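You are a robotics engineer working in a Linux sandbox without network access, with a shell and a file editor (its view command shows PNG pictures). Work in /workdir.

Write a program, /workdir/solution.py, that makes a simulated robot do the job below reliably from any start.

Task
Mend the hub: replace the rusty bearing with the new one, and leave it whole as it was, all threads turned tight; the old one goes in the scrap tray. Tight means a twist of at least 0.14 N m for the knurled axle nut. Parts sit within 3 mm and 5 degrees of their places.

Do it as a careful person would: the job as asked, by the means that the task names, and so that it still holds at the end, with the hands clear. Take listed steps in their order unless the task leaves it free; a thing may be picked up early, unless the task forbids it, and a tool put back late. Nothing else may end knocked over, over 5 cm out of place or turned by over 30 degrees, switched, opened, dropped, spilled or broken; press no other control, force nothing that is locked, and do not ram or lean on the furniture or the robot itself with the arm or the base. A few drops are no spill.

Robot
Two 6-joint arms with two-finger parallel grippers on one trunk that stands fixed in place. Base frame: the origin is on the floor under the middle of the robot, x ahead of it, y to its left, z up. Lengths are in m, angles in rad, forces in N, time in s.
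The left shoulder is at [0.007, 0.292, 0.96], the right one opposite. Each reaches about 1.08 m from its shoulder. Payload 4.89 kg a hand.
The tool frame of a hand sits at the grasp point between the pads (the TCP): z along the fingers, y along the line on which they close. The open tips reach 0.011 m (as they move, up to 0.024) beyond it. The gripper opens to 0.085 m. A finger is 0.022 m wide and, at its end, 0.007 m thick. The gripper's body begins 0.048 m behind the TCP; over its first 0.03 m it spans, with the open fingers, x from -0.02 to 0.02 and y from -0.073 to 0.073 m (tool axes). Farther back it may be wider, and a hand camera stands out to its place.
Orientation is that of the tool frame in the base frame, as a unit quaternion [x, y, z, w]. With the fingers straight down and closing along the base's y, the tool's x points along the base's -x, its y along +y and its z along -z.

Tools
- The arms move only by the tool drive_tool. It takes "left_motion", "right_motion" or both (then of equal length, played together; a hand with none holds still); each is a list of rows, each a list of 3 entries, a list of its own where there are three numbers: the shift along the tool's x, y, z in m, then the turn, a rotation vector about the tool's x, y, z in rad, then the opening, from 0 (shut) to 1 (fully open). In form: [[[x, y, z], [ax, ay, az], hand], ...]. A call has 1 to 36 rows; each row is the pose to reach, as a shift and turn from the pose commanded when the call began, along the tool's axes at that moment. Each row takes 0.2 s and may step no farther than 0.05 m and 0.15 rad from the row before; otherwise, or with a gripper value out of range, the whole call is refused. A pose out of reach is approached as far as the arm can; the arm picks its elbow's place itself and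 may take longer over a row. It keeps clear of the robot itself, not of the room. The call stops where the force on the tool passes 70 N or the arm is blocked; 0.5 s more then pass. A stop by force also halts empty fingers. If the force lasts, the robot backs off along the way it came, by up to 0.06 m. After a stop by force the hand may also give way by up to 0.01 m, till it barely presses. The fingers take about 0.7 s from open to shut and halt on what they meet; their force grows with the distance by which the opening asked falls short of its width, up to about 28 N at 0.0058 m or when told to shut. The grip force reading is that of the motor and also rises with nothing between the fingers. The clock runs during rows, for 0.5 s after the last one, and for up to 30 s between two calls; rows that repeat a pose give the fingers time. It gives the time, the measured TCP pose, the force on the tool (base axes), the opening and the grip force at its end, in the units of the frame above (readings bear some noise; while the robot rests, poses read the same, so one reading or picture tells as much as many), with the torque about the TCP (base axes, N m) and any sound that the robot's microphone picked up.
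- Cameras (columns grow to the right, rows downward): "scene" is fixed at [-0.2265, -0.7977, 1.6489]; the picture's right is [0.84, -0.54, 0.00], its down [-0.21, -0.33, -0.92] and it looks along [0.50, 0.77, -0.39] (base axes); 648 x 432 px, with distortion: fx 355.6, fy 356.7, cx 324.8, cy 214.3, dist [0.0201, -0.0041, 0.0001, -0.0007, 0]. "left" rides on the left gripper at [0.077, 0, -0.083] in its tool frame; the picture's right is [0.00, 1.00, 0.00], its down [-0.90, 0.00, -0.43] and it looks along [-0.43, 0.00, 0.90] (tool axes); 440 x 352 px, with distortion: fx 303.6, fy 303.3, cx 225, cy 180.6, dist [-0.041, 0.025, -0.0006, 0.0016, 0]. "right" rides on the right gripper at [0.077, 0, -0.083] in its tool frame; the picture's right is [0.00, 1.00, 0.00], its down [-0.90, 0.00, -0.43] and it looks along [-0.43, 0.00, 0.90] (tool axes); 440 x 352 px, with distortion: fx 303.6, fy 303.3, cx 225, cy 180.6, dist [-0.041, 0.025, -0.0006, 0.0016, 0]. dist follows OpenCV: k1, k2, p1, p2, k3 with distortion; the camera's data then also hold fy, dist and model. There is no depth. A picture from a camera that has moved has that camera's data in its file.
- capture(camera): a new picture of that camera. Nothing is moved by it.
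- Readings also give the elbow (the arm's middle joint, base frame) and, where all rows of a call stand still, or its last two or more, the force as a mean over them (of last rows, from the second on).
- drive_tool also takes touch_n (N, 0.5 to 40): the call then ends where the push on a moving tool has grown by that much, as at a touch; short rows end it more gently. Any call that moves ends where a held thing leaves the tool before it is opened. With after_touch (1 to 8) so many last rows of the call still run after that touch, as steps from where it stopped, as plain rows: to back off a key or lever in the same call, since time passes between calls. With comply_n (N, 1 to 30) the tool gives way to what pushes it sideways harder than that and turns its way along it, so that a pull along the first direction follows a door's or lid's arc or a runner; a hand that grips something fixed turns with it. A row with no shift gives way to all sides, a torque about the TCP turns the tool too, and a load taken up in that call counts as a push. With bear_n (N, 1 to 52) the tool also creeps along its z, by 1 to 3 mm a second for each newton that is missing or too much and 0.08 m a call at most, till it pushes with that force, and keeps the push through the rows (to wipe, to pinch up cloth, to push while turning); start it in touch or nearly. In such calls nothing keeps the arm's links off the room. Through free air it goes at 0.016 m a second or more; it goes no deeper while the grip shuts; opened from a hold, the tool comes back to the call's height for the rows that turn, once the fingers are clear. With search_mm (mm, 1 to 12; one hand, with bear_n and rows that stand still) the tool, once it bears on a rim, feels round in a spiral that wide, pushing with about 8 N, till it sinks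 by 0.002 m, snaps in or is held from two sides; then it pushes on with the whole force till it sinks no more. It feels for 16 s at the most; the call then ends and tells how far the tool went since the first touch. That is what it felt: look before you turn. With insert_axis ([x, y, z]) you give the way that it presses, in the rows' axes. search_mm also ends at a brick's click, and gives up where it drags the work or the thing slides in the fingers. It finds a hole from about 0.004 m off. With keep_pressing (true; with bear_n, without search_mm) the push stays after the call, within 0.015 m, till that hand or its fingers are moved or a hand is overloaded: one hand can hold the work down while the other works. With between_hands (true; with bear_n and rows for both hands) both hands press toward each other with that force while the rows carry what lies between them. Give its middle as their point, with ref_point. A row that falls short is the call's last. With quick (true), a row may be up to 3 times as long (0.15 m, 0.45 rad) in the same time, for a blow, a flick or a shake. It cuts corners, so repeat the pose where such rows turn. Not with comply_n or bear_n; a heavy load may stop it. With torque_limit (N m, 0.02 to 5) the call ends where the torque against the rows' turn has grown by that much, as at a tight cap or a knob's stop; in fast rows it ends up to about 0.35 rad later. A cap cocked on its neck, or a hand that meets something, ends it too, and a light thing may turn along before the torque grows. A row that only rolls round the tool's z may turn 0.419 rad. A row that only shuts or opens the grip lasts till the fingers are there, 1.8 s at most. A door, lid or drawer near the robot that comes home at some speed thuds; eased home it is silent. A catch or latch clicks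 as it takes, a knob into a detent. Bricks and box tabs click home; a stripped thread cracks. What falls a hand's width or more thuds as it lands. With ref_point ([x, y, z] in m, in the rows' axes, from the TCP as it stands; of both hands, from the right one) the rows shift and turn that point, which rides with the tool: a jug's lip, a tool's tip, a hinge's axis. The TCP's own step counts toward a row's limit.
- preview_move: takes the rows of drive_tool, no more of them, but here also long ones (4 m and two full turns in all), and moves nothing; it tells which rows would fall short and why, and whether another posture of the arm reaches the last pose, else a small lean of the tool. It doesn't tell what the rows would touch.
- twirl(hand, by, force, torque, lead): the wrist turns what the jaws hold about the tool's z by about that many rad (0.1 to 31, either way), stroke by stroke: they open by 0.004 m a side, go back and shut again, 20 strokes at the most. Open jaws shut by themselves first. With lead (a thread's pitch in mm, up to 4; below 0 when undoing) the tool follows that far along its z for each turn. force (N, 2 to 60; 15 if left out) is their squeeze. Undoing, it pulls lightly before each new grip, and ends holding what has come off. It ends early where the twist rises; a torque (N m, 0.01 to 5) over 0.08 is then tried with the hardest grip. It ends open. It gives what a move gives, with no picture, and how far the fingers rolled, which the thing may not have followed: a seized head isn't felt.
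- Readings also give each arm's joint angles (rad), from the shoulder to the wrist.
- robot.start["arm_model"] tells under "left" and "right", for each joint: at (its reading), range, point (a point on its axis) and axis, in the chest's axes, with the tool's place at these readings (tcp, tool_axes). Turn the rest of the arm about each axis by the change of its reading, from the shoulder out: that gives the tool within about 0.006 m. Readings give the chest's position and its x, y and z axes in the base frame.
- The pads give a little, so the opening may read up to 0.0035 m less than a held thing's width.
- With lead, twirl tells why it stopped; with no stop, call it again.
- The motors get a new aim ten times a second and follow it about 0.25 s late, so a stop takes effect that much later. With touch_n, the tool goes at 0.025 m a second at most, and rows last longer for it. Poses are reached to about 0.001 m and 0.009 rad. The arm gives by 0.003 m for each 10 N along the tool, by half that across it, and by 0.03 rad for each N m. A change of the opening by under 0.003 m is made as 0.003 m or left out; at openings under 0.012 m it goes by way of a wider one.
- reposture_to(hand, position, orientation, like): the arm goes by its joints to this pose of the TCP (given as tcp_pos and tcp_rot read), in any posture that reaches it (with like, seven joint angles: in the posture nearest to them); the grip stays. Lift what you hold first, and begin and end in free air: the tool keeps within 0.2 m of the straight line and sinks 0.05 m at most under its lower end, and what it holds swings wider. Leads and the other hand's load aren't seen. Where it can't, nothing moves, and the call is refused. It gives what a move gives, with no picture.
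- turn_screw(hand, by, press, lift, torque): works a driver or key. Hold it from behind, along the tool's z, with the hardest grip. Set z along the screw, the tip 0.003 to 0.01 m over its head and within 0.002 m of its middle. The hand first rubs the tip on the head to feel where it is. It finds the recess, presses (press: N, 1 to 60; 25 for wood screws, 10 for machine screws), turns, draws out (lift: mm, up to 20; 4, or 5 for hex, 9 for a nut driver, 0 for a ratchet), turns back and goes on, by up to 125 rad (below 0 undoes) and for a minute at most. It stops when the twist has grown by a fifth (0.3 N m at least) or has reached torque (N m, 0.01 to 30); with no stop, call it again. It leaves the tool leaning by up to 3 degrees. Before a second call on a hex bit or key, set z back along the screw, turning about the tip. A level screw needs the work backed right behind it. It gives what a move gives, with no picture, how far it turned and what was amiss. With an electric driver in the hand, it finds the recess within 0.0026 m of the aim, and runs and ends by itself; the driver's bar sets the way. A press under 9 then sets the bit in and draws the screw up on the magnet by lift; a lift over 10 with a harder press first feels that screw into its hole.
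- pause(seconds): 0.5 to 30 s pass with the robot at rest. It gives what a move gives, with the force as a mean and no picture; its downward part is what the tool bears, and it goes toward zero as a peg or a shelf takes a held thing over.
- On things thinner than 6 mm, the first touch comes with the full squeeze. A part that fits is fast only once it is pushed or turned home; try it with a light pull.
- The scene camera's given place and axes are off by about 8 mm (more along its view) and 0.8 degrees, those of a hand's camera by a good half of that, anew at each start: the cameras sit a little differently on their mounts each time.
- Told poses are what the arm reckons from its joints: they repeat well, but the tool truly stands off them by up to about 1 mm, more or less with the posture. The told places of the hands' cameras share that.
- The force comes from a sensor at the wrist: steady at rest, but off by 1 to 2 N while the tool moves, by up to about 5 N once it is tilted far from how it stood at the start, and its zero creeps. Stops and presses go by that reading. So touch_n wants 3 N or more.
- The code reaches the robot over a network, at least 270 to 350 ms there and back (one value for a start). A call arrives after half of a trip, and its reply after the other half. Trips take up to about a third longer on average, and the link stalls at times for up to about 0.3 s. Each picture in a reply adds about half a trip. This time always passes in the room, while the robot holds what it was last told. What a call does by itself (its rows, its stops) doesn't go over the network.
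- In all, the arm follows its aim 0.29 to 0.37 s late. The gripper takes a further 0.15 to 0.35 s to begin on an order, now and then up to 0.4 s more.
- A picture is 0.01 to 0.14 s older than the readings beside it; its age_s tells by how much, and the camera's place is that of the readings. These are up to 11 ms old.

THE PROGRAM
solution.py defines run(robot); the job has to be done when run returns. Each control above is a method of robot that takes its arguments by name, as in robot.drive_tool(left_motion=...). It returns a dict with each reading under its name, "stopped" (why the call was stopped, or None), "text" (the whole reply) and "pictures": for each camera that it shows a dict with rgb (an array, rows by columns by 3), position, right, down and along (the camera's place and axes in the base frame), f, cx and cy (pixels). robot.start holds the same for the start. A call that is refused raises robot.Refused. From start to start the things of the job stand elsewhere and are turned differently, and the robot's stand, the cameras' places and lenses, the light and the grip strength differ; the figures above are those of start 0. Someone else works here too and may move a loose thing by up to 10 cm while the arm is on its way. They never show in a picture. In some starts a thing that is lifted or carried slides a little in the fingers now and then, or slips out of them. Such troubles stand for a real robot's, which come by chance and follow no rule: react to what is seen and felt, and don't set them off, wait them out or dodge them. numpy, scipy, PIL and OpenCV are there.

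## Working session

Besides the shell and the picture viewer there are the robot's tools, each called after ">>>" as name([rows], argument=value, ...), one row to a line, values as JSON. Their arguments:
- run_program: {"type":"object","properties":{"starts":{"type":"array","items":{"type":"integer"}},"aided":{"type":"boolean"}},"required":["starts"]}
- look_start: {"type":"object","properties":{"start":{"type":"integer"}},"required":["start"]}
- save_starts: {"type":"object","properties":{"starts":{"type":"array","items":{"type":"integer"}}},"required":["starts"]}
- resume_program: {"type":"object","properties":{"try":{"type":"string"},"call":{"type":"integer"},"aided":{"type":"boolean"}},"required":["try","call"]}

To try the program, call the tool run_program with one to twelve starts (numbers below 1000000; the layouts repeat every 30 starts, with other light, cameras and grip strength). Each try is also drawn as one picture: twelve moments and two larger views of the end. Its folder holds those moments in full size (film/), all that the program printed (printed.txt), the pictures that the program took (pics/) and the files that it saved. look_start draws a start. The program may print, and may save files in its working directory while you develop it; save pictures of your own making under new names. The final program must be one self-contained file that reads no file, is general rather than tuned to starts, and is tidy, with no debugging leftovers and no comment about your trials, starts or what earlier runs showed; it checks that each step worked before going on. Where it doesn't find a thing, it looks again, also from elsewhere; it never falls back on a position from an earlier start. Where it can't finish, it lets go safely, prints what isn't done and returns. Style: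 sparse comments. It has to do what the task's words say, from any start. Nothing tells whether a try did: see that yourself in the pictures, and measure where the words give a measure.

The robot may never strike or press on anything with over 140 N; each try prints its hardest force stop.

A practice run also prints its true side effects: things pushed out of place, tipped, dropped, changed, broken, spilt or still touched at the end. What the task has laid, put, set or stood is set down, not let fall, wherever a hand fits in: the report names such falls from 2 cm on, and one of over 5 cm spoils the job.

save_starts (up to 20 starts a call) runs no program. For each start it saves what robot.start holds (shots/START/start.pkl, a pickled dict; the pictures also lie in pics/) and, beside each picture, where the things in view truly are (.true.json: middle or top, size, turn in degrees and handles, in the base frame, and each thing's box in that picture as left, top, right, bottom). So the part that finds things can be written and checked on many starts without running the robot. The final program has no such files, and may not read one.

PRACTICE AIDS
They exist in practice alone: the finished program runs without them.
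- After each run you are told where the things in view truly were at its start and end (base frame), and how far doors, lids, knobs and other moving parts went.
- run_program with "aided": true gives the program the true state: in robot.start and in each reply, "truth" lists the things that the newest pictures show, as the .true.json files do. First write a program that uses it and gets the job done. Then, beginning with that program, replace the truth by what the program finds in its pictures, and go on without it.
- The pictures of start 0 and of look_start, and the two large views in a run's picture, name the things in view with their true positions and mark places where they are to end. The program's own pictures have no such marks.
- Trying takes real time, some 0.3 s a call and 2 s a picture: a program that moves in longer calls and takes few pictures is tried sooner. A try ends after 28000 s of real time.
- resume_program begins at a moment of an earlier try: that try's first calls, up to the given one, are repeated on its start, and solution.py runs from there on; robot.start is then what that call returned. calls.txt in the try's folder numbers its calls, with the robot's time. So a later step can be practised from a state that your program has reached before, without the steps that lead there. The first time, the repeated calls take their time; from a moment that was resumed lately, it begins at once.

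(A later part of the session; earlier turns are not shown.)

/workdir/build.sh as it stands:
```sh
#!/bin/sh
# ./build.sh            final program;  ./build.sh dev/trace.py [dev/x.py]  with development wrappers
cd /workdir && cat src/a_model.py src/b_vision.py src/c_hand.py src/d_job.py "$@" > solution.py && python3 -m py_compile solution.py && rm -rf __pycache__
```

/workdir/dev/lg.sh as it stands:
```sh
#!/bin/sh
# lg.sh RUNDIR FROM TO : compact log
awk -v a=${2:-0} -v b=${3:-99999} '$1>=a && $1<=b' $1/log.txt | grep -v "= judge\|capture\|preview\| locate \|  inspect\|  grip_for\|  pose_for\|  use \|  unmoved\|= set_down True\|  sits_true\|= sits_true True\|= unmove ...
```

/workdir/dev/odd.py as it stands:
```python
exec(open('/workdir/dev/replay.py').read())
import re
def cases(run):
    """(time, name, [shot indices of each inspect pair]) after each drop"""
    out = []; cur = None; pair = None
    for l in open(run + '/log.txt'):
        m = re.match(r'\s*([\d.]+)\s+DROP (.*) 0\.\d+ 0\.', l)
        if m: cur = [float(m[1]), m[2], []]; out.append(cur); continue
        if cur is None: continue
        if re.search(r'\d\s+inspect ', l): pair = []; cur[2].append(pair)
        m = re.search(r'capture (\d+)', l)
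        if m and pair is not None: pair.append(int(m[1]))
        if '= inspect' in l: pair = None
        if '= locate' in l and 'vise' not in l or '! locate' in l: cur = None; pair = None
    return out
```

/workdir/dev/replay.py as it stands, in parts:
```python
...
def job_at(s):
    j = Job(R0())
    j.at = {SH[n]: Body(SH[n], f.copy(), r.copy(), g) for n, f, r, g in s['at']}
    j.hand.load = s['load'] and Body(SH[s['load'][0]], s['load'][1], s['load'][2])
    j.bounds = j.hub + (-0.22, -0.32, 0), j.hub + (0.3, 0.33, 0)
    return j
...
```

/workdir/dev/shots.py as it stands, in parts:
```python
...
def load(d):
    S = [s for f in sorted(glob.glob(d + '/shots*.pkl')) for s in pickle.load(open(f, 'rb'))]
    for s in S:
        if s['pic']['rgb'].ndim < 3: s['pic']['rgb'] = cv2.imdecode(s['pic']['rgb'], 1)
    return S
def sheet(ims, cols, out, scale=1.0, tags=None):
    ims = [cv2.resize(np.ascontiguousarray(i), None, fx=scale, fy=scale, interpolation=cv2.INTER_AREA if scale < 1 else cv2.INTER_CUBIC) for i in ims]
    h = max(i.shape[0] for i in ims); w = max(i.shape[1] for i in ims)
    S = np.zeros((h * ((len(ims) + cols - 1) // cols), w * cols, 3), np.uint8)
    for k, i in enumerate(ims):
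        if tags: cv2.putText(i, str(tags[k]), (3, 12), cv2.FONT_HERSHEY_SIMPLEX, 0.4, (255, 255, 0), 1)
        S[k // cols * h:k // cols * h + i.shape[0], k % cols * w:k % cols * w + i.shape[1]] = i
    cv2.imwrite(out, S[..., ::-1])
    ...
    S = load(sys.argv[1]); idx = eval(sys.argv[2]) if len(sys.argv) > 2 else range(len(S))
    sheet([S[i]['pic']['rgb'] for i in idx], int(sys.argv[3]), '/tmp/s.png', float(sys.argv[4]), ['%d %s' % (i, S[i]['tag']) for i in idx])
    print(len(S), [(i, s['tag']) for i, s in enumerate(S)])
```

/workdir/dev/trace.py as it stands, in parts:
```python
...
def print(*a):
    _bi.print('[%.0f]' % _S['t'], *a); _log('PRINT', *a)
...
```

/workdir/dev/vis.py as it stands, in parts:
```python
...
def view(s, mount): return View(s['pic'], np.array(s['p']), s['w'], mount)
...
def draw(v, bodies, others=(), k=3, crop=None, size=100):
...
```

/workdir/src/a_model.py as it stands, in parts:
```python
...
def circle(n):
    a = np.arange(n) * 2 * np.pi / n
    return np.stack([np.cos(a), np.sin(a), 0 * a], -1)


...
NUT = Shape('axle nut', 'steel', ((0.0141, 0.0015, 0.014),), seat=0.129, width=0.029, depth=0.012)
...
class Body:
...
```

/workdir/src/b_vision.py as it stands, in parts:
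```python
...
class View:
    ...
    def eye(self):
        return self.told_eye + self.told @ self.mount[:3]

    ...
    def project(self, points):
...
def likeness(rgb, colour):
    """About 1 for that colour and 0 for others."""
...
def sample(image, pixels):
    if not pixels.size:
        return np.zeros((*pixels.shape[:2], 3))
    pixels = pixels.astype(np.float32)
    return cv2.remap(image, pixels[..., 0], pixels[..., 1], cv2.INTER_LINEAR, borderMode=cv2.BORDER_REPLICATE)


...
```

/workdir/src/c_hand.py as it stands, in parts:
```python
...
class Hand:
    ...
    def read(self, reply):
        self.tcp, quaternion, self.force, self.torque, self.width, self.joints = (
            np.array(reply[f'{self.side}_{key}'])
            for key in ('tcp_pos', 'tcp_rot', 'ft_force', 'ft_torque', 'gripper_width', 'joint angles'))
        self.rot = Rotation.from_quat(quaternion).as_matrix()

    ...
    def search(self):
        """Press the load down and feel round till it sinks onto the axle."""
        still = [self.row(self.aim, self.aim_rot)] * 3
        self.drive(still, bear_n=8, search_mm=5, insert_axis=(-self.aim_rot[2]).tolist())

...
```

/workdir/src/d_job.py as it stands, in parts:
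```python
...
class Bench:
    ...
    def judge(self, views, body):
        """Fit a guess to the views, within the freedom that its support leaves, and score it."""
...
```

>>> run_program(starts=[31,40,42,47,53,55], aided=true)

```text
start 31: the program ran to its end; ended at 2633 s after 962 calls; force stops 0; side effects: hb scrap was pushed out of place; hb scrap was dropped, not set down; hb shell was dropped, not set down; hb nut was dropped, not set down; picture: runs/021_start31/film.png
truly, at the start (base frame, m): new bearing middle [0.58, 0.028, 0.855], turned 132.0 degrees; hub shell middle [0.59, -0.11, 0.932], turned -90.0 degrees; dust cover middle [0.59, -0.11, 0.972], turned -90.0 degrees; knurled axle nut middle [0.59, -0.11, 0.986], turned -90.0 degrees; scrap top [0.63, -0.3, 0.854], turned -90.0 degrees; scrap tray middle [0.63, -0.3, 0.861], turned -90.0 degrees; axle vise middle [0.59, -0.11, 0.922], turned -90.0 degrees; foot pump pedal middle [0.4, -0.59, 0.867], turned to -0.0 degrees (shut 0.0, open 24.0); leaflet middle [0.849, -0.202, 0.978], turned -89.0 degrees
truly, at the end (base frame, m): new bearing middle [0.497, -0.155, 0.855], turned -10.0 degrees; spacer sleeve middle [0.534, -0.078, 0.859], turned -1.0 degrees; hub shell middle [0.52, -0.34, 0.885], turned -51.0 degrees; dust cover middle [0.58, -0.023, 0.856], turned 176.0 degrees; knurled axle nut middle [0.532, 0.109, 0.857], turned -99.0 degrees; rusty bearing middle [0.659, -0.1, 0.855], turned -77.0 degrees; scrap top [0.509, -0.227, 0.854], turned -84.0 degrees; foot pump pedal middle [0.4, -0.59, 0.867], turned to -0.0 degrees (shut 0.0, open 24.0)
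truly, parts that move: foot pump pedal turns from 0 (shut) to 24 (open) degrees: -0 at the start, -0 to -0 on the way, -0 at the end; tumble dryer program dial turns from 0 (shut) to 315 (open) degrees: -0 at the start, -0 to -0 on the way, -0 at the end; tumble dryer water tank slides from 0 (shut) to 200 (open) mm: 0 at the start, 0 to 0 on the way, 0 at the end; tumble dryer power button slides from 0 (shut) to 2 (open) mm: -0 at the start, -0 to -0 on the way, -0 at the end; tumble dryer start button slides from 0 (shut) to 2 (open) mm: -0 at the start, -0 to -0 on the way, -0 at the end; tumble dryer door turns from 0 (shut) to 130 (open) degrees: 0 at the start, 0 to 0 on the way, 0 at the end; washing machine start button slides from 0 (shut) to 2 (open) mm: -0 at the start, -0 to -0 on the way, -0 at the end; washing machine power button slides from 0 (shut) to 2 (open) mm: -0 at the start, -0 to -0 on the way, -0 at the end
end t 2632 cpu 419 pics 248

start 40: the program ran to its end; ended at 2762 s after 1094 calls; force stops 0; side effects: hb bearing on the floor; hb nut on the floor; picture: runs/021_start40/film.png
truly, at the start (base frame, m): new bearing middle [0.577, -0.106, 0.855], turned -165.0 degrees; hub shell middle [0.59, -0.21, 0.932], turned -90.0 degrees; dust cover middle [0.59, -0.21, 0.972], turned -90.0 degrees; knurled axle nut middle [0.59, -0.21, 0.986], turned -90.0 degrees; scrap top [0.63, -0.4, 0.854], turned -90.0 degrees; scrap tray middle [0.63, -0.4, 0.861], turned -90.0 degrees; foot pump pedal middle [0.4, -0.69, 0.867], turned to -0.0 degrees (shut 0.0, open 24.0); axle vise middle [0.59, -0.21, 0.922], turned -90.0 degrees
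truly, at the end (base frame, m): new bearing middle [-1.26, -0.85, 0.016], turned 6.0 degrees; spacer sleeve middle [0.475, -0.129, 0.875], turned -53.0 degrees; hub shell middle [0.48, -0.311, 0.885], turned -89.0 degrees; dust cover middle [0.524, -0.218, 0.856], turned -14.0 degrees; rusty bearing middle [0.47, -0.44, 0.855], turned -44.0 degrees; scrap top [0.63, -0.4, 0.854], turned -90.0 degrees; foot pump pedal middle [0.4, -0.69, 0.867], turned to -0.0 degrees (shut 0.0, open 24.0); scrap tray middle [0.63, -0.4, 0.861], turned -90.0 degrees; tumble dryer start button middle [0.389, -0.465, 0.76], slid to -0.0 (shut 0.0, open 0.002)
truly, parts that move: foot pump pedal turns from 0 (shut) to 24 (open) degrees: -0 at the start, -0 to -0 on the way, -0 at the end; tumble dryer program dial turns from 0 (shut) to 315 (open) degrees: -0 at the start, -0 to -0 on the way, -0 at the end; tumble dryer water tank slides from 0 (shut) to 200 (open) mm: 0 at the start, 0 to 0 on the way, 0 at the end; tumble dryer power button slides from 0 (shut) to 2 (open) mm: -0 at the start, -0 to -0 on the way, -0 at the end; tumble dryer start button slides from 0 (shut) to 2 (open) mm: -0 at the start, -0 to -0 on the way, -0 at the end; tumble dryer door turns from 0 (shut) to 130 (open) degrees: 0 at the start, 0 to 0 on the way, 0 at the end; washing machine start button slides from 0 (shut) to 2 (open) mm: -0 at the start, -0 to -0 on the way, -0 at the end; washing machine power button slides from 0 (shut) to 2 (open) mm: -0 at the start, -0 to -0 on the way, -0 at the end
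end t 2761 cpu 503 pics 358

start 42: the program ran to its end; ended at 1156 s after 431 calls; force stops 0; side effects: hb dust on the floor; picture: runs/021_start42/film.png
truly, at the start (base frame, m): new bearing middle [0.716, 0.011, 0.855], turned -155.0 degrees; hub shell middle [0.64, -0.11, 0.932], turned -90.0 degrees; dust cover middle [0.64, -0.11, 0.972], turned -90.0 degrees; knurled axle nut middle [0.64, -0.11, 0.986], turned -90.0 degrees; scrap top [0.68, -0.3, 0.854], turned -90.0 degrees; tumble dryer water tank middle [0.513, 0.078, 0.768], slid to 0.0 (shut 0.0, open 0.2); axle vise middle [0.64, -0.11, 0.922], turned -90.0 degrees; scrap tray middle [0.68, -0.3, 0.861], turned -90.0 degrees; washing machine start button middle [0.464, 0.275, 0.76], slid to -0.0 (shut 0.0, open 0.002)
truly, at the end (base frame, m): new bearing middle [0.716, 0.011, 0.855], turned -155.0 degrees; hub shell middle [0.64, -0.11, 0.932], turned -90.0 degrees; knurled axle nut middle [0.519, -0.19, 0.857], turned 28.0 degrees; scrap top [0.68, -0.3, 0.854], turned -90.0 degrees; tumble dryer start button middle [0.439, -0.365, 0.76], slid to -0.0 (shut 0.0, open 0.002); foot pump pedal middle [0.45, -0.59, 0.867], turned to -0.0 degrees (shut 0.0, open 24.0); tumble dryer power button middle [0.439, -0.26, 0.76], slid to -0.0 (shut 0.0, open 0.002); tumble dryer program dial middle [0.431, -0.105, 0.776], turned to -0.0 degrees (shut 0.0, open 315.0); scrap tray middle [0.68, -0.3, 0.861], turned -90.0 degrees
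truly, parts that move: tumble dryer water tank slides from 0 (shut) to 200 (open) mm: 0 at the start, 0 to 0 on the way, 0 at the end; washing machine start button slides from 0 (shut) to 2 (open) mm: -0 at the start, -0 to -0 on the way, -0 at the end; tumble dryer program dial turns from 0 (shut) to 315 (open) degrees: -0 at the start, -0 to -0 on the way, -0 at the end; tumble dryer power button slides from 0 (shut) to 2 (open) mm: -0 at the start, -0 to -0 on the way, -0 at the end; tumble dryer start button slides from 0 (shut) to 2 (open) mm: -0 at the start, -0 to -0 on the way, -0 at the end; foot pump pedal turns from 0 (shut) to 24 (open) degrees: -0 at the start, -0 to -0 on the way, -0 at the end; tumble dryer door turns from 0 (shut) to 130 (open) degrees: 0 at the start, 0 to 0 on the way, 0 at the end; washing machine power button slides from 0 (shut) to 2 (open) mm: -0 at the start, -0 to -0 on the way, -0 at the end
Traceback (most recent call last):
  File "solution.py", line 1314, in run
    try: globals().get('_experiment', _run)(_Proxy(robot))
         ~~~~~~~~~~~~~~~~~~~~~~~~~~~~~~~~~~^^^^^^^^^^^^^^^
  File "solution.py", line 1365, in _experiment
    trials((NUT, COVER), 6)
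    ~~~~~~^^^^^^^^^^^^^^^^^
  File "solution.py", line 1356, in trials
    b = job.locate(shape); job.wary = False
  File "solution.py", line 1259, in g
    try: r = f(self, *a, **k)
             ~^^^^^^^^^^^^^^^
  File "solution.py", line 824, in locate
    body = body or self.inspect(shape, point, yaw)
                   ~~~~~~~~~~~~^^^^^^^^^^^^^^^^^^^
  File "solution.py", line 1259, in g
    try: r = f(self, *a, **k)
             ~^^^^^^^^^^^^^^^
  File "solution.py", line 783, in inspect
    views = list(filter(None, [self.overlook(point, CLOSE, *stand) for stand in stands]))
                               ~~~~~~~~~~~~~^^^^^^^^^^^^^^^^^^^^^^
  File "solution.py", line 645, in overlook
    hand.go(tcp, rot, None if hand.load else FULL_OPENING)
    ~~~~~~~^^^^^^^^^^^^^^^^^^^^^^^^^^^^^^^^^^^^^^^^^^^^^^^
  File "solution.py", line 566, in go
    self.move(over, rot, opening, step)
    ~~~~~~~~~^^^^^^^^^^^^^^^^^^^^^^^^^^
  File "solution.py", line 538, in move
    raise Mishap(stop or 'the arm fell short')
<run_path>.Mishap: the arm fell short

end t 1155 cpu 146 pics 129

start 47: the program ran to its end; ended at 2938 s after 1180 calls; force stops 0; side effects: hb nut was dropped, not set down; hb shell was dropped, not set down; picture: runs/021_start47/film.png
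truly, at the start (base frame, m): new bearing middle [0.616, 0.101, 0.855], turned -66.0 degrees; hub shell middle [0.64, -0.11, 0.932], turned -90.0 degrees; dust cover middle [0.64, -0.11, 0.972], turned -90.0 degrees; knurled axle nut middle [0.64, -0.11, 0.986], turned -90.0 degrees; scrap top [0.68, -0.3, 0.854], turned -90.0 degrees; scrap tray middle [0.68, -0.3, 0.861], turned -90.0 degrees; axle vise middle [0.64, -0.11, 0.922], turned -90.0 degrees; tumble dryer water tank middle [0.513, 0.079, 0.768], slid to 0.0 (shut 0.0, open 0.2); foot pump pedal middle [0.45, -0.59, 0.867], turned to -0.0 degrees (shut 0.0, open 24.0); washing machine start button middle [0.464, 0.275, 0.76], slid to -0.0 (shut 0.0, open 0.002); tumble dryer start button middle [0.439, -0.365, 0.76], slid to -0.0 (shut 0.0, open 0.002); leaflet middle [0.899, -0.2, 0.978], turned -90.0 degrees; tumble dryer power button middle [0.439, -0.26, 0.76], slid to -0.0 (shut 0.0, open 0.002)
truly, at the end (base frame, m): new bearing middle [0.64, -0.11, 0.901], turned 0.0 degrees; hub shell middle [0.64, -0.11, 0.932], turned -145.0 degrees; dust cover middle [0.64, -0.11, 0.972], turned -92.0 degrees; knurled axle nut middle [0.64, -0.11, 0.986], turned -101.0 degrees; rusty bearing middle [0.679, -0.3, 0.859], turned -20.0 degrees; scrap top [0.68, -0.3, 0.854], turned -90.0 degrees; foot pump pedal middle [0.45, -0.59, 0.867], turned to -0.0 degrees (shut 0.0, open 24.0)
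truly, parts that move: tumble dryer water tank slides from 0 (shut) to 200 (open) mm: 0 at the start, 0 to 0 on the way, 0 at the end; foot pump pedal turns from 0 (shut) to 24 (open) degrees: -0 at the start, -0 to -0 on the way, -0 at the end; washing machine start button slides from 0 (shut) to 2 (open) mm: -0 at the start, -0 to -0 on the way, -0 at the end; tumble dryer start button slides from 0 (shut) to 2 (open) mm: -0 at the start, -0 to -0 on the way, -0 at the end; tumble dryer power button slides from 0 (shut) to 2 (open) mm: -0 at the start, -0 to -0 on the way, -0 at the end; tumble dryer program dial turns from 0 (shut) to 315 (open) degrees: -0 at the start, -0 to -0 on the way, -0 at the end; tumble dryer door turns from 0 (shut) to 130 (open) degrees: 0 at the start, 0 to 0 on the way, 0 at the end; washing machine power button slides from 0 (shut) to 2 (open) mm: -0 at the start, -0 to -0 on the way, -0 at the end
end t 2938 cpu 338 pics 290

start 53: the program ran to its end; ended at 2689 s after 1045 calls; force stops 0; side effects: none; picture: runs/021_start53/film.png
truly, at the start (base frame, m): new bearing middle [0.475, -0.102, 0.855], turned -97.0 degrees; hub shell middle [0.54, -0.21, 0.932], turned -90.0 degrees; dust cover middle [0.54, -0.21, 0.972], turned -90.0 degrees; knurled axle nut middle [0.54, -0.21, 0.986], turned -90.0 degrees; scrap top [0.58, -0.4, 0.854], turned -90.0 degrees; axle vise middle [0.54, -0.21, 0.922], turned -90.0 degrees; foot pump pedal middle [0.35, -0.69, 0.867], turned to -0.0 degrees (shut 0.0, open 24.0); scrap tray middle [0.58, -0.4, 0.861], turned -90.0 degrees; tumble dryer water tank middle [0.413, -0.021, 0.768], slid to 0.0 (shut 0.0, open 0.2)
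truly, at the end (base frame, m): new bearing middle [0.564, -0.08, 0.855], turned -60.0 degrees; spacer sleeve middle [0.416, -0.148, 0.875], turned 37.0 degrees; hub shell middle [0.449, -0.329, 0.885], turned -89.0 degrees; dust cover middle [0.396, -0.241, 0.856], turned -151.0 degrees; knurled axle nut middle [0.469, -0.181, 0.865], turned -38.0 degrees; rusty bearing middle [0.562, -0.322, 0.855], turned -42.0 degrees; scrap top [0.58, -0.396, 0.854], turned -90.0 degrees; foot pump pedal middle [0.35, -0.69, 0.867], turned to -0.0 degrees (shut 0.0, open 24.0); scrap tray middle [0.58, -0.396, 0.861], turned -90.0 degrees; tumble dryer start button middle [0.339, -0.465, 0.76], slid to -0.0 (shut 0.0, open 0.002)
truly, parts that move: foot pump pedal turns from 0 (shut) to 24 (open) degrees: -0 at the start, -0 to -0 on the way, -0 at the end; tumble dryer water tank slides from 0 (shut) to 200 (open) mm: 0 at the start, 0 to 0 on the way, 0 at the end; tumble dryer start button slides from 0 (shut) to 2 (open) mm: -0 at the start, -0 to -0 on the way, -0 at the end; tumble dryer program dial turns from 0 (shut) to 315 (open) degrees: -0 at the start, -0 to -0 on the way, -0 at the end; tumble dryer door turns from 0 (shut) to 130 (open) degrees: 0 at the start, 0 to 0 on the way, 0 at the end; washing machine start button slides from 0 (shut) to 2 (open) mm: -0 at the start, -0 to -0 on the way, -0 at the end; tumble dryer power button slides from 0 (shut) to 2 (open) mm: -0 at the start, -0 to -0 on the way, -0 at the end; washing machine power button slides from 0 (shut) to 2 (open) mm: -0 at the start, -0 to -0 on the way, -0 at the end
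end t 2689 cpu 372 pics 283

start 55: the program ran to its end; ended at 1723 s after 680 calls; force stops 0; side effects: hb nut on the floor; picture: runs/021_start55/film.png
truly, at the start (base frame, m): new bearing middle [0.548, -0.056, 0.855], turned -133.0 degrees; hub shell middle [0.54, -0.16, 0.932], turned -90.0 degrees; dust cover middle [0.54, -0.16, 0.972], turned -90.0 degrees; knurled axle nut middle [0.54, -0.16, 0.986], turned -90.0 degrees; scrap top [0.58, -0.35, 0.854], turned -90.0 degrees; scrap tray middle [0.58, -0.35, 0.861], turned -90.0 degrees; leaflet middle [0.796, -0.258, 0.978], turned -89.0 degrees; axle vise middle [0.54, -0.16, 0.922], turned -90.0 degrees; tumble dryer water tank middle [0.413, 0.028, 0.768], slid to 0.0 (shut 0.0, open 0.2)
truly, at the end (base frame, m): new bearing middle [0.55, -0.053, 0.855], turned -134.0 degrees; spacer sleeve middle [0.54, -0.16, 0.931], turned -90.0 degrees; hub shell middle [0.51, 0.03, 0.885], turned -90.0 degrees; dust cover middle [0.515, -0.251, 0.856], turned 64.0 degrees; knurled axle nut middle [0.531, 0.159, 0.015], turned 150.0 degrees; rusty bearing middle [0.54, -0.16, 0.901], turned -90.0 degrees; scrap top [0.58, -0.35, 0.854], turned -90.0 degrees; axle vise middle [0.54, -0.16, 0.922], turned -90.0 degrees; scrap tray middle [0.58, -0.35, 0.861], turned -90.0 degrees; tumble dryer program dial middle [0.331, -0.155, 0.776], turned to -0.0 degrees (shut 0.0, open 315.0); tumble dryer water tank middle [0.413, 0.028, 0.768], slid to 0.0 (shut 0.0, open 0.2); leaflet middle [0.796, -0.258, 0.978], turned -89.0 degrees; tumble dryer power button middle [0.339, -0.31, 0.76], slid to -0.0 (shut 0.0, open 0.002); tumble dryer start button middle [0.339, -0.415, 0.76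], slid to -0.0 (shut 0.0, open 0.002)
truly, parts that move: tumble dryer water tank slides from 0 (shut) to 200 (open) mm: 0 at the start, 0 to 0 on the way, 0 at the end; tumble dryer program dial turns from 0 (shut) to 315 (open) degrees: -0 at the start, -0 to -0 on the way, -0 at the end; tumble dryer power button slides from 0 (shut) to 2 (open) mm: -0 at the start, -0 to -0 on the way, -0 at the end; tumble dryer start button slides from 0 (shut) to 2 (open) mm: -0 at the start, -0 to -0 on the way, -0 at the end; foot pump pedal turns from 0 (shut) to 24 (open) degrees: -0 at the start, -0 to -0 on the way, -0 at the end; tumble dryer door turns from 0 (shut) to 130 (open) degrees: 0 at the start, 0 to 0 on the way, 0 at the end; washing machine start button slides from 0 (shut) to 2 (open) mm: -0 at the start, -0 to -0 on the way, -0 at the end; washing machine power button slides from 0 (shut) to 2 (open) mm: -0 at the start, -0 to -0 on the way, -0 at the end
Traceback (most recent call last):
  File "solution.py", line 1314, in run
    try: globals().get('_experiment', _run)(_Proxy(robot))
         ~~~~~~~~~~~~~~~~~~~~~~~~~~~~~~~~~~^^^^^^^^^^^^^^^
  File "solution.py", line 1366, in _experiment
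    for s in steps[2:4]: job.until(*s[1:])
                         ~~~~~~~~~^^^^^^^^
  File "solution.py", line 1307, in _uu
    return _u(self, shape, *a)
  File "solution.py", line 1259, in g
    try: r = f(self, *a, **k)
             ~^^^^^^^^^^^^^^^
  File "solution.py", line 1186, in until
    self.wary = not self.attempt(step)
                    ~~~~~~~~~~~~^^^^^^
  File "solution.py", line 1167, in attempt
    step()
    ~~~~^^
  File "solution.py", line 1182, in step
    act(body)
    ~~~^^^^^^
  File "solution.py", line 1259, in g
    try: r = f(self, *a, **k)
             ~^^^^^^^^^^^^^^^
  File "solution.py", line 1040, in park
    self.take_anyhow(body)
    ~~~~~~~~~~~~~~~~^^^^^^
  File "solution.py", line 1030, in take_anyhow
    return self.take(body, (SLANT,) if shape in (RUSTY, NEW) else (0,))
           ~~~~~~~~~^^^^^^^^^^^^^^^^^^^^^^^^^^^^^^^^^^^^^^^^^^^^^^^^^^^
  File "solution.py", line 1259, in g
    try: r = f(self, *a, **k)
             ~^^^^^^^^^^^^^^^
  File "solution.py", line 962, in take
    self.reach_round(body, pitches)
    ~~~~~~~~~~~~~~~~^^^^^^^^^^^^^^^
  File "solution.py", line 1259, in g
    try: r = f(self, *a, **k)
             ~^^^^^^^^^^^^^^^
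  File "solution.py", line 939, in reach_round
    raise Failure(f'there is no way to grip the {shape.name}')
<run_path>.Failure: there is no way to grip the spacer sleeve

end t 1722 cpu 114 pics 189
```

```bash
cd /workdir && ./build.sh; for d in runs/021_*; do echo "== $d"; cat $d/drops.txt | sed 's/  */ /g' | cut -c1-220; done
```

```text
== runs/021_start31
 573 dust cover edge d 0.070 found [ 0.018 -0.122 0.005] tilt 0 G1 | true(t-28) [ 0.036 -0.06 0.063] tilt 0
 656 axle nut high d 0.106 found [-0.09 0.12 0.007] tilt 0 G1 | true(t-110) [-0.162 -0.134 0.006] tilt 0
 735 dust cover high d 0.100 found [-0.126 0.12 0.005] tilt 0 G1 | true(t-189) [ 0.036 -0.06 0.063] tilt 0
 818 axle nut high d 0.084 found [0. 0. 0.145] tilt 0 G0 | true(t+0) [-0.055 -0.034 0.013] tilt 38 | restood in 282 s true(t+0) [-0.059 0.219 0.006] tilt 0
 1140 dust cover edge d 0.069 found [-0.009 0.086 0.005] tilt 0 G1 | true(t+0) [-0.011 0.087 0.005] tilt 180
 1393 new bearing edge d 0.070 found [-0.085 0.077 0.005] tilt 0 G1 | true(t+0) [-0.087 0.078 0.004] tilt 180
 1485 rusty bearing high d 0.034 found [ 0.011 -0.137 0.005] tilt 0 G1 | true(t+0) [ 0.01 -0.136 0.004] tilt 0
 1582 spacer sleeve edge d 0.080 found [0.078 0.128 0.009] tilt 90 G0 | true(t+0) [0.076 0.128 0.008] tilt 90 | restood in 201 s true(t-23) [-0.119 0.15 0.025] tilt 173
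 1835 hub shell high d 0.101 found [ 0.035 -0.091 0.029] tilt 90 G0 | true(t+0) [ 0.033 -0.091 0.028] tilt 90 | restood in 175 s true(t+0) [-0.071 -0.23 0.034] tilt 0
 2049 new bearing high d 0.037 found [-0.084 -0.002 0.016] tilt 90 G0 | true(t-21) [-0.085 -0.001 0.015] tilt 90 | restood in 211 s true(t-190) [-0.085 -0.001 0.015] tilt 90
 2307 rusty bearing edge d 0.058 found [0.069 0.01 0.005] tilt 0 G1 | true(t+0) [0.068 0.01 0.004] tilt 0
 2389 spacer sleeve edge d 0.055 found [-0.056 0.032 0.009] tilt 90 G0 | true(t+0) [-0.057 0.032 0.008] tilt 90 FAIL there is no way to grip the spacer sleeve | true(t+0) [-0.056 0.032 0.008] tilt 90
SKIP rusty bearing there is no way to grip the rusty bearing
 2575 new bearing edge d 0.067 found [-0.092 -0.045 0.005] tilt 0 G1 | true(t+0) [-0.093 -0.045 0.004] tilt 180
== runs/021_start40
 524 axle nut high d 0.038 found [0. 0. 0.145] tilt 0 G0 | true(t+0) [ 0.149 -1.063 -0.843] tilt 180 FAIL there is no way to grip the axle nut | true(t+0) [ 0.149 -1.063 -0.843] tilt 180
 1990 dust cover edge d 0.047 found [-0.065 -0.008 0.005] tilt 0 G1 | true(t+0) [-0.066 -0.008 0.006] tilt 0
SKIP dust cover there is no way to grip the dust cover
 2317 new bearing high d 0.035 FAIL the new bearing was not found | true(t+0) [-1.85 -0.64 -0.834] tilt 90
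 2447 spacer sleeve high d 0.072 found [-0.019 -0.1 0.009] tilt 90 G0 | true(t+0) [-0.019 -0.099 0.009] tilt 90 | restood in 303 s true(t+0) [-0.115 0.081 0.025] tilt 0
== runs/021_start42
 574 dust cover edge d 0.064 found [-0.082 -0.037 0.005] tilt 0 G1 | true(t+0) [-0.082 -0.036 0.005] tilt 0
 655 axle nut edge d 0.065 found [-0.087 0.043 0.007] tilt 0 G1 | true(t+0) [-0.087 0.043 0.006] tilt 180
 740 dust cover edge d 0.057 found [-0.085 0.009 0.005] tilt 0 G1 | true(t+0) [-0.085 0.009 0.005] tilt 0
 824 axle nut edge d 0.051 found [-0.089 -0.014 0.006] tilt 1 G0 | true(t+0) [-0.09 -0.015 0.006] tilt 0 | restood in 90 s true(t+0) [-0.121 -0.08 0.006] tilt 0
== runs/021_start47
 504 axle nut high d 0.068 found [-0.081 -0.042 0.007] tilt 0 G1 | true(t+0) [-0.081 -0.042 0.007] tilt 0
 633 axle nut edge d 0.056 found [-0.088 0.024 0.007] tilt 0 G1 | true(t-30) [-0.051 0.024 0.062] tilt 0
 716 dust cover high d 0.075 found [-0.074 -0.038 0.005] tilt 0 G1 | true(t-113) [-0.12 0.071 0.006] tilt 0
 1025 new bearing edge d 0.065 found [-0.074 0.048 0.005] tilt 0 G1 | true(t+0) [-0.075 0.048 0.005] tilt 180
 1126 rusty bearing edge d 0.056 found [ 0.056 -0.019 0.012] tilt 31 G0 | true(t+0) [ 0.057 -0.018 0.012] tilt 28 | restood in 99 s true(t+0) [ 0.101 -0.046 0.005] tilt 0
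 1271 spacer sleeve edge d 0.076 found [-0.032 -0.069 0.025] tilt 0 G1 | true(t+0) [-0.032 -0.069 0.025] tilt 0
 1354 hub shell high d 0.052 found [0.014 0.308 0.016] tilt 61 G0 | true(t+0) [0.014 0.308 0.015] tilt 63 | restood in 111 s true(t+0) [0.017 0.135 0.035] tilt 0
 1518 new bearing edge d 0.066 found [ 0.021 -0.068 0.014] tilt 33 G0 | true(t+0) [ 0.021 -0.068 0.012] tilt 146 | restood in 106 s true(t-8) [-0.13 -0.151 0.005] tilt 179
 1665 rusty bearing edge d 0.072 found [-0.033 0.106 0.005] tilt 0 G1 | true(t-82) [ 0.101 -0.046 0.005] tilt 0
 1744 spacer sleeve edge d 0.061 found [-0.098 -0.01 0.009] tilt 90 G0 | true(t-160) [-0.032 -0.069 0.025] tilt 0 | restood in 107 s true(t-242) [-0.032 -0.069 0.025] tilt 0
 1885 hub shell high d 0.102 found [-0.07 -0.04 0.029] tilt 90 G0 | true(t-294) [0.017 0.135 0.035] tilt 0 | restood in 106 s true(t-375) [0.017 0.135 0.035] tilt 0
 2067 rusty bearing edge d 0.061 found [ 0.097 -0.037 0.005] tilt 0 G1 | true(t+0) [ 0.096 -0.036 0.005] tilt 0
DONE
== runs/021_start53
 519 axle nut edge d 0.058 found [0. 0. 0.134] tilt 0 G0 | true(t+0) [-0.087 0.04 0.015] tilt 90 FAIL the axle nut could not be brought to its place | true(t+0) [-0.087 0.04 0.015] tilt 90
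 1687 dust cover high d 0.108 found [-0.104 -0.066 0.005] tilt 0 G1 | true(t+0) [-0.105 -0.065 0.006] tilt 0
 1767 dust cover high d 0.080 found [-0.078 -0.044 0.005] tilt 0 G1 | true(t+0) [-0.079 -0.044 0.006] tilt 0
 1838 dust cover edge d 0.068 found [ 0.026 -0.118 0.005] tilt 0 G1 | true(t+0) [ 0.026 -0.118 0.006] tilt 180
 1941 dust cover high d 0.050 found [-0.143 -0.032 0.005] tilt 0 G1 | true(t+0) [-0.144 -0.031 0.006] tilt 0
 2203 new bearing high d 0.083 found [-0.033 0.183 0.016] tilt 90 G0 | true(t+0) [-0.033 0.183 0.016] tilt 90 | restood in 103 s true(t+0) [0.021 0.13 0.005] tilt 0
 2355 rusty bearing edge d 0.073 found [ 0.022 -0.112 0.005] tilt 0 G1 | true(t+0) [ 0.022 -0.112 0.005] tilt 0
 2452 spacer sleeve edge d 0.068 found [-0.005 0.121 0.009] tilt 90 G0 | true(t+0) [-0.005 0.122 0.009] tilt 90 | restood in 215 s true(t+0) [-0.124 0.062 0.025] tilt 0
== runs/021_start55
 803 axle nut high d 0.074 found [0. 0. 0.151] tilt 0 G0 | true(t+0) [-0.009 0.319 -0.835] tilt 90 FAIL the axle nut could not be brought to its place | true(t+0) [-0.009 0.319 -0.835] tilt 90
 1254 dust cover edge d 0.065 found [-0.001 -0.089 0.018] tilt 90 G0 | true(t+0) [-0.001 -0.088 0.019] tilt 90 | restood in 99 s true(t+0) [-0.02 0.19 0.006] tilt 0
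 1444 dust cover high d 0.066 found [-0.017 0.077 0.012] tilt 18 G0 | true(t+0) [-0.017 0.077 0.011] tilt 21 | restood in 88 s true(t+0) [-0.12 -0.07 0.006] tilt 0
 1624 dust cover edge d 0.071 found [-0.024 -0.091 0.005] tilt 0 G1 | true(t+0) [-0.025 -0.091 0.006] tilt 0
```

```bash
cd /workdir && grep -n "scrap tray\|PRINT" runs/021_start31/log.txt | grep -v judge | cut -c1-170 | head -40; echo; dev/lg.sh runs/021_start31 818 1105 200 | head -70
```

```text
30: 122.0    locate scrap tray
32: 127.4      inspect scrap tray [ 0.6324 -0.3027  0.8618] 0
38: 132.4      = inspect <scrap tray [ 0.6316 -0.3011  0.8508] tilt 0.00 G> cpu 0.7
39: 132.4    = locate <scrap tray [ 0.6316 -0.3011  0.8508] tilt 0.00 G> cpu 0.8
254: 528.2  PRINT Setback: the axle nut has been moved.
527: 906.9  PRINT Setback: the axle nut slipped.
565:1003.5    PRINT Setback: the axle nut slipped.

 818.2 DROP axle nut 0.035 0.1
 821.0 #274 pause {'seconds': 2} p [0.4938, -0.1669, 1.0321] F [0.6, 0.2, -1.1] Tz -0.01 w 0.0375 
 821.0 recover
 827.7 = inspect <axle nut [ 0.5905 -0.1101 0.9888] tilt 0.00 err_mm [ 54.5 33.9 131.8]>
 827.7 = grip_for ([ 0.5905 -0.1101 1.0141], R(z=[ 0. 0. -1.] y=[0. 1. 0.]), 0.0430)
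 834.9 #283 {'touch_n': 6} p [0.5909, -0.11, 1.0193] F [0.3, -0.2, -0.8] Tz 0.01 w 0.0431 
 904.5 #285 twirl {'by': -25, 'force': 30, 'lead': -1.75} p [0.5903, -0.1096, 1.0159] F [-0.3, -0.6, -1.3] Tz 0.0 w 0.0189 fingers rolled: -4.957 | strokes: 7
 906.9 #286 {'touch_n': 9} p [0.5904, -0.1097, 1.0341] F [0.0, 0.3, -2.2] Tz -0.02 w 0.0 
 906.9 PRINT Setback: the axle nut slipped.
 906.9 recover
 909.8 STATE axle nut 288
 909.8 until axle nut fn fn
 913.8 = inspect <axle nut [ 0.5905 -0.1101 0.9892] tilt 0.00 err_mm [ 54.5 34.9 132.2]>
 913.8 = grip_for ([ 0.5905 -0.1101 1.0144], R(z=[ 0. 0. -1.] y=[0. 1. 0.]), 0.0430)
 923.0 #295 {'touch_n': 6} p [0.5906, -0.1104, 1.0186] F [-0.8, 0.1, -1.0] Tz 0.01 w 0.0428 
1001.5 #297 twirl {'by': -25, 'force': 30, 'lead': -1.75} p [0.5906, -0.1101, 1.0191] F [-0.8, 0.5, -1.0] Tz -0.02 w 0.0 fingers rolled: -11.414 | strokes: 6 | stopped: the grip shut on nothing
1003.5 #298 {'touch_n': 9} p [0.5904, -0.1104, 1.0339] F [-0.7, 0.3, -2.6] Tz -0.02 w 0.0 
1003.5 PRINT Setback: the axle nut slipped.
1003.5 recover
1028.8 = inspect <axle nut [ 0.539 -0.1451 0.8575] tilt 0.35 err_mm [-0.4 0. 0.1]>
1028.8 = grip_for ([ 0.534 -0.1403 0.8869], R(z=[ 0.13 -0.19 -0.97] y=[-0.57 0.79 -0.23]), 0.0430)
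1028.8 = grip_for ([ 0.534 -0.1403 0.8869], R(z=[ 0.13 -0.19 -0.97] y=[-0.57 0.79 -0.23]), 0.0430)
1055.3 #318 {'touch_n': 7} p [0.5341, -0.1398, 0.9268] F [1.0, -0.2, -1.4] Tz -0.01 w 0.0428 
1058.8 #319 {'touch_n': 6} p [0.5342, -0.1398, 0.8905] F [0.8, -0.9, -1.3] Tz 0.02 w 0.0428 
1065.2 put_aside
1065.2 set_down [0.5305 0.1099 0.8508]
1065.2 = pose_for ([0.5375 0.1099 0.8805], R(z=[-0.28 0. -0.96] y=[0. 1. 0.]))
1084.9 #328 {'touch_n': 7} p [0.538, 0.1106, 0.9306] F [-0.7, 0.0, -2.9] Tz 0.0 w 0.0291 
1088.4 #330 {'touch_n': 4} p [0.5379, 0.1106, 0.8924] F [-0.8, 0.2, -3.5] Tz 0.02 w 0.0291 
1091.5 #331 {'touch_n': 4} p [0.5378, 0.1105, 0.8841] F [-0.5, -0.2, -1.8] Tz 0.0 w 0.0291 row 11: TOUCH
1099.9 = inspect <axle nut [0.533 0.1088 0.8508] tilt 0.00 G err_mm [ 1. -0.2 0.8]>
1099.9 until dust cover fn fn
1104.5 = inspect <dust cover [0.4649 0.0093 0.8508] tilt 0.00 G err_mm [ 0.9 -0.7 0.3]>
1104.5 = grip_for ([0.4649 0.0093 0.8753], R(z=[ 0. 0. -1.] y=[0. 1. 0.]), 0.0510)
```

```bash
cd /workdir && awk '$1>=1120' runs/021_start42/log.txt | grep -v "judge\|^  \|Trace" | cut -c1-250 | head -20;  grep -h "judge.*axle nut" runs/021_start{31,40,53,55}/log.txt | grep -v " G" | grep "tilt 0.00" | awk '{print $4, $(NF-7), $NF}' | head -0; for s in 31:818 40:524 53:519 55:803; do t=${s#*:}; awk -v t=$t '$1>=t && $1<=t+60' runs/021_start${s%:*}/log.txt | grep "judge.*nut\|inspect" | cut -c1-150 | head -14; echo; done
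```

```text
1120.8      #415 capture 121
1124.6      #417 capture 122
1128.4      #419 capture 123
1128.4    inspect dust cover [ 0.5352 -0.4086  0.8561] 0
1138.8      #421 capture 124
1140.8      #423 capture 125
1144.0      #425 capture 126
1146.0      #427 capture 127
1149.7      #429 capture 128
1155.3    ! inspect Mishap the arm fell short
1155.3  ! locate Mishap the arm fell short
<run_path>.Mishap: the arm fell short
 823.8    inspect axle nut [ 0.5178 -0.1525  0.8578]
 827.7      = judge 0.35 <axle nut [ 0.5905 -0.1101  0.9765] tilt 0.00 err_mm [ 54.5  33.9 119.5]>
 827.7      = judge 0.31 <axle nut [ 0.5905 -0.1101  0.9804] tilt 0.00 err_mm [ 54.5  33.9 123.4]>
 827.7      = judge 0.29 <axle nut [ 0.5905 -0.1101  0.9828] tilt 0.00 err_mm [ 54.5  33.9 125.8]>
 827.7      = judge 0.41 <axle nut [ 0.5905 -0.1101  0.9888] tilt 0.00 err_mm [ 54.5  33.9 131.8]>
 827.7      = judge 0.40 <axle nut [ 0.5905 -0.1101  0.989 ] tilt 0.00 err_mm [ 54.5  33.9 132. ]>
 827.7      = judge 0.39 <axle nut [ 0.5905 -0.1101  0.9891] tilt 0.00 err_mm [ 54.5  33.9 132.1]>
 827.7      = judge 0.33 <axle nut [ 0.5905 -0.1101  0.9914] tilt 0.00 err_mm [ 54.5  33.9 134.4]>
 827.7      = judge 0.33 <axle nut [ 0.5905 -0.1101  0.9947] tilt 0.00 err_mm [ 54.5  33.9 137.7]>
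 827.7      = judge 0.35 <axle nut [ 0.5905 -0.1101  0.9956] tilt 0.00 err_mm [ 54.5  33.9 138.6]>
 827.7      = judge 0.27 <axle nut [ 0.546  -0.1654  0.8508] tilt 0.00 G err_mm [ 10.  -21.4  -6.2]>
 827.7      = judge 0.28 <axle nut [ 0.5461 -0.1654  0.8508] tilt 0.00 G err_mm [ 10.1 -21.4  -6.2]>
 827.7    = inspect <axle nut [ 0.5905 -0.1101  0.9888] tilt 0.00 err_mm [ 54.5  33.9 131.8]> cpu 1.2

 529.0    inspect axle nut [ 0.5568 -0.2293  0.8572]
 533.2      = judge 0.26 <axle nut [ 0.59   -0.2099  0.9774] tilt 0.00 err_mm [-149.  1063.1  977.4]>
 533.2      = judge 0.23 <axle nut [ 0.59   -0.2099  0.9784] tilt 0.00 err_mm [-149.  1063.1  978.4]>
 533.2      = judge 0.27 <axle nut [ 0.59   -0.2099  0.9833] tilt 0.00 err_mm [-149.  1063.1  983.3]>
 533.2      = judge 0.30 <axle nut [ 0.59   -0.2099  0.988 ] tilt 0.00 err_mm [-149.  1063.1  988. ]>
 533.2      = judge 0.27 <axle nut [ 0.59   -0.2099  0.9885] tilt 0.00 err_mm [-149.  1063.1  988.5]>
 533.2      = judge 0.29 <axle nut [ 0.59   -0.2099  0.9909] tilt 0.00 err_mm [-149.  1063.1  990.9]>
 533.2      = judge 0.29 <axle nut [ 0.59   -0.2099  0.9916] tilt 0.00 err_mm [-149.  1063.1  991.6]>
 533.2      = judge 0.26 <axle nut [ 0.59   -0.2099  0.9941] tilt 0.00 err_mm [-149.  1063.1  994.1]>
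 533.2      = judge 0.27 <axle nut [ 0.59   -0.2099  0.9969] tilt 0.00 err_mm [-149.  1063.1  996.9]>
 533.2    = inspect <axle nut [ 0.59   -0.2099  0.988 ] tilt 0.00 err_mm [-149.  1063.1  988. ]> cpu 1.2

 525.2    inspect axle nut [ 0.488  -0.1849  0.8573]
 529.4      = judge 0.34 <axle nut [ 0.5398 -0.21    0.9773] tilt 0.00 err_mm [ 86.8 -40.  119.3]>
 529.4      = judge 0.33 <axle nut [ 0.5398 -0.21    0.9792] tilt 0.00 err_mm [ 86.8 -40.  121.2]>
 529.4      = judge 0.32 <axle nut [ 0.5398 -0.21    0.9795] tilt 0.00 err_mm [ 86.8 -40.  121.5]>
 529.4      = judge 0.21 <axle nut [ 0.5398 -0.21    0.9827] tilt 0.00 err_mm [ 86.8 -40.  124.7]>
 529.4      = judge 0.20 <axle nut [ 0.5398 -0.21    0.9892] tilt 0.00 err_mm [ 86.8 -40.  131.2]>
 529.4      = judge 0.21 <axle nut [ 0.5398 -0.21    0.9899] tilt 0.00 err_mm [ 86.8 -40.  131.9]>
 529.4      = judge 0.22 <axle nut [ 0.5398 -0.21    0.9931] tilt 0.00 err_mm [ 86.8 -40.  135.1]>
 529.4      = judge 0.22 <axle nut [ 0.5398 -0.21    0.9947] tilt 0.00 err_mm [ 86.8 -40.  136.7]>
 529.4      = judge 0.22 <axle nut [ 0.5398 -0.21    0.9952] tilt 0.00 err_mm [ 86.8 -40.  137.2]>
 529.4    = inspect <axle nut [ 0.5398 -0.21    0.9773] tilt 0.00 err_mm [ 86.8 -40.  119.3]> cpu 1.0

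 808.8    inspect axle nut [ 0.4759 -0.1972  0.8568]
 812.6      = judge 0.24 <axle nut [ 0.5396 -0.1601  0.9869] tilt 0.00 err_mm [   8.6 -319.1  978.9]>
 812.6      = judge 0.23 <axle nut [ 0.5396 -0.1601  0.9871] tilt 0.00 err_mm [   8.6 -319.1  979.1]>
 812.6      = judge 0.39 <axle nut [ 0.5396 -0.1601  0.9908] tilt 0.00 err_mm [   8.6 -319.1  982.8]>
 812.6      = judge 0.43 <axle nut [ 0.5396 -0.1601  0.9912] tilt 0.00 err_mm [   8.6 -319.1  983.2]>
 812.6      = judge 0.47 <axle nut [ 0.5396 -0.1601  0.9913] tilt 0.00 err_mm [   8.6 -319.1  983.3]>
 812.6      = judge 0.48 <axle nut [ 0.5396 -0.1601  0.994 ] tilt 0.00 err_mm [   8.6 -319.1  986. ]>
 812.6    = inspect <axle nut [ 0.5396 -0.1601  0.994 ] tilt 0.00 err_mm [   8.6 -319.1  986. ]> cpu 0.8
 834.9      inspect axle nut [ 0.4195 -0.2305  0.8568]
 857.0      ! inspect Mishap the arm fell short
 859.4      inspect axle nut [ 0.4195 -0.2305  0.8568]
```

```bash
cd /workdir && cat > dev/nutax.py <<'E'
exec(open('/workdir/dev/odd.py').read())
rows=[]; ims=[]; tags=[]
for run in sorted(glob.glob('/workdir/runs/02[01]_*')):
    S=load(run); lines=open(run+'/log.txt').read().split('\n'); drop=False; k=0
    for n,l in enumerate(lines):
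        if 'DROP' in l: drop=True
        if 'screw_on' in l: drop=False
        m=re.search(r'= inspect <axle nut \[(.*?)\] tilt 0.00 err',l)
        if m:
            p=np.array(m[1].split(),float)
            if p[2]<0.95: continue
            st=max(i for i in range(n) if re.search(r'\d\s+inspect axle nut',lines[i]))
            idx=[int(q[1]) for x in lines[st:n] for q in [re.search(r'capture (\d+)',x)] if q][-2:]
            if drop:
                k+=1
                if k>4: continue
            vs=[view(S[i]) for i in idx]; j=job_at(S[idx[-1]]); b=Body(NUT,p,np.eye(3))
            rows.append((drop,run[-11:],idx,vs,j,b))
E
python3 - <<'E'
exec(open('/workdir/dev/nutax.py').read())
for drop,run,idx,vs,j,b in rows:
    sc=j.judge(vs,replace(b))
    f=[[round(float(np.mean(likeness(sample(v.rgb,v.project(b.foot+circle(24)*r+Z*z)[None]),'steel'))),2) for r,z in ((.0105,.014),(.0105,.007),(.0105,.002))] for v in vs]
    if drop or sc<0.8: print(int(drop),run,idx,'%.3f'%(b.foot[2]-j.top),'%.2f'%sc,f)
    if drop and len(ims)<24 or (not drop and len(ims)<8): 
        for v in vs: ims.append(draw(v,[b],k=2,crop=b.middle,size=50)); tags.append('%d %s %.2f'%(drop,run[-2:],sc))
sheet(ims,8,'/tmp/s.png',1.0,tags)
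E
```

```text
0 020_start61 [23, 24] 0.139 0.75 [[1.0, 1.0, 0.84], [1.0, 0.79, 0.83]]
0 020_start63 [15, 16] 0.129 0.67 [[1.0, 1.0, 0.99], [1.0, 0.98, 0.93]]
0 020_start63 [19, 20] 0.136 0.80 [[1.0, 1.0, 0.82], [1.0, 0.87, 0.98]]
0 020_start76 [19, 20] 0.136 0.78 [[1.0, 0.99, 0.79], [1.0, 0.8, 0.99]]
1 020_start76 [55, 56] 0.143 0.27 [[0.62, 0.44, 0.17], [0.89, 0.81, 0.77]]
0 020_start81 [17, 18] 0.132 0.77 [[1.0, 1.0, 0.92], [1.0, 0.92, 0.98]]
1 021_start31 [70, 71] 0.138 0.40 [[0.53, 0.73, 0.79], [0.9, 1.0, 0.92]]
1 021_start31 [72, 73] 0.138 0.34 [[0.92, 0.75, 0.67], [1.0, 1.0, 1.0]]
1 021_start40 [37, 38] 0.138 0.25 [[0.93, 0.92, 0.75], [1.0, 1.0, 1.0]]
1 021_start40 [224, 225] 0.139 0.37 [[0.61, 0.42, 0.13], [1.0, 0.96, 1.0]]
0 021_start47 [275, 276] 0.134 0.77 [[1.0, 0.99, 0.82], [1.0, 0.79, 0.9]]
0 021_start47 [277, 278] 0.129 0.66 [[1.0, 0.99, 0.99], [1.0, 0.96, 0.96]]
0 021_start53 [20, 21] 0.128 0.69 [[1.0, 1.0, 0.99], [1.0, 0.97, 1.0]]
0 021_start53 [22, 23] 0.132 0.78 [[1.0, 1.0, 0.96], [1.0, 0.92, 0.93]]
0 021_start53 [24, 25] 0.136 0.67 [[1.0, 1.0, 0.8], [1.0, 0.88, 0.88]]
1 021_start53 [37, 38] 0.127 0.39 [[0.83, 0.45, 0.24], [1.0, 1.0, 0.94]]
1 021_start53 [39, 40] 0.133 0.33 [[0.81, 0.67, 0.33], [1.0, 1.0, 1.0]]
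1 021_start53 [41, 42] 0.133 0.30 [[0.76, 0.62, 0.32], [1.0, 1.0, 1.0]]
0 021_start55 [20, 21] 0.129 0.78 [[1.0, 1.0, 0.95], [1.0, 0.97, 0.98]]
0 021_start55 [24, 25] 0.136 0.76 [[1.0, 0.96, 0.82], [1.0, 0.83, 0.98]]
1 021_start55 [43, 44] 0.144 0.47 [[0.31, 0.32, 0.42], [0.9, 0.89, 1.0]]
```

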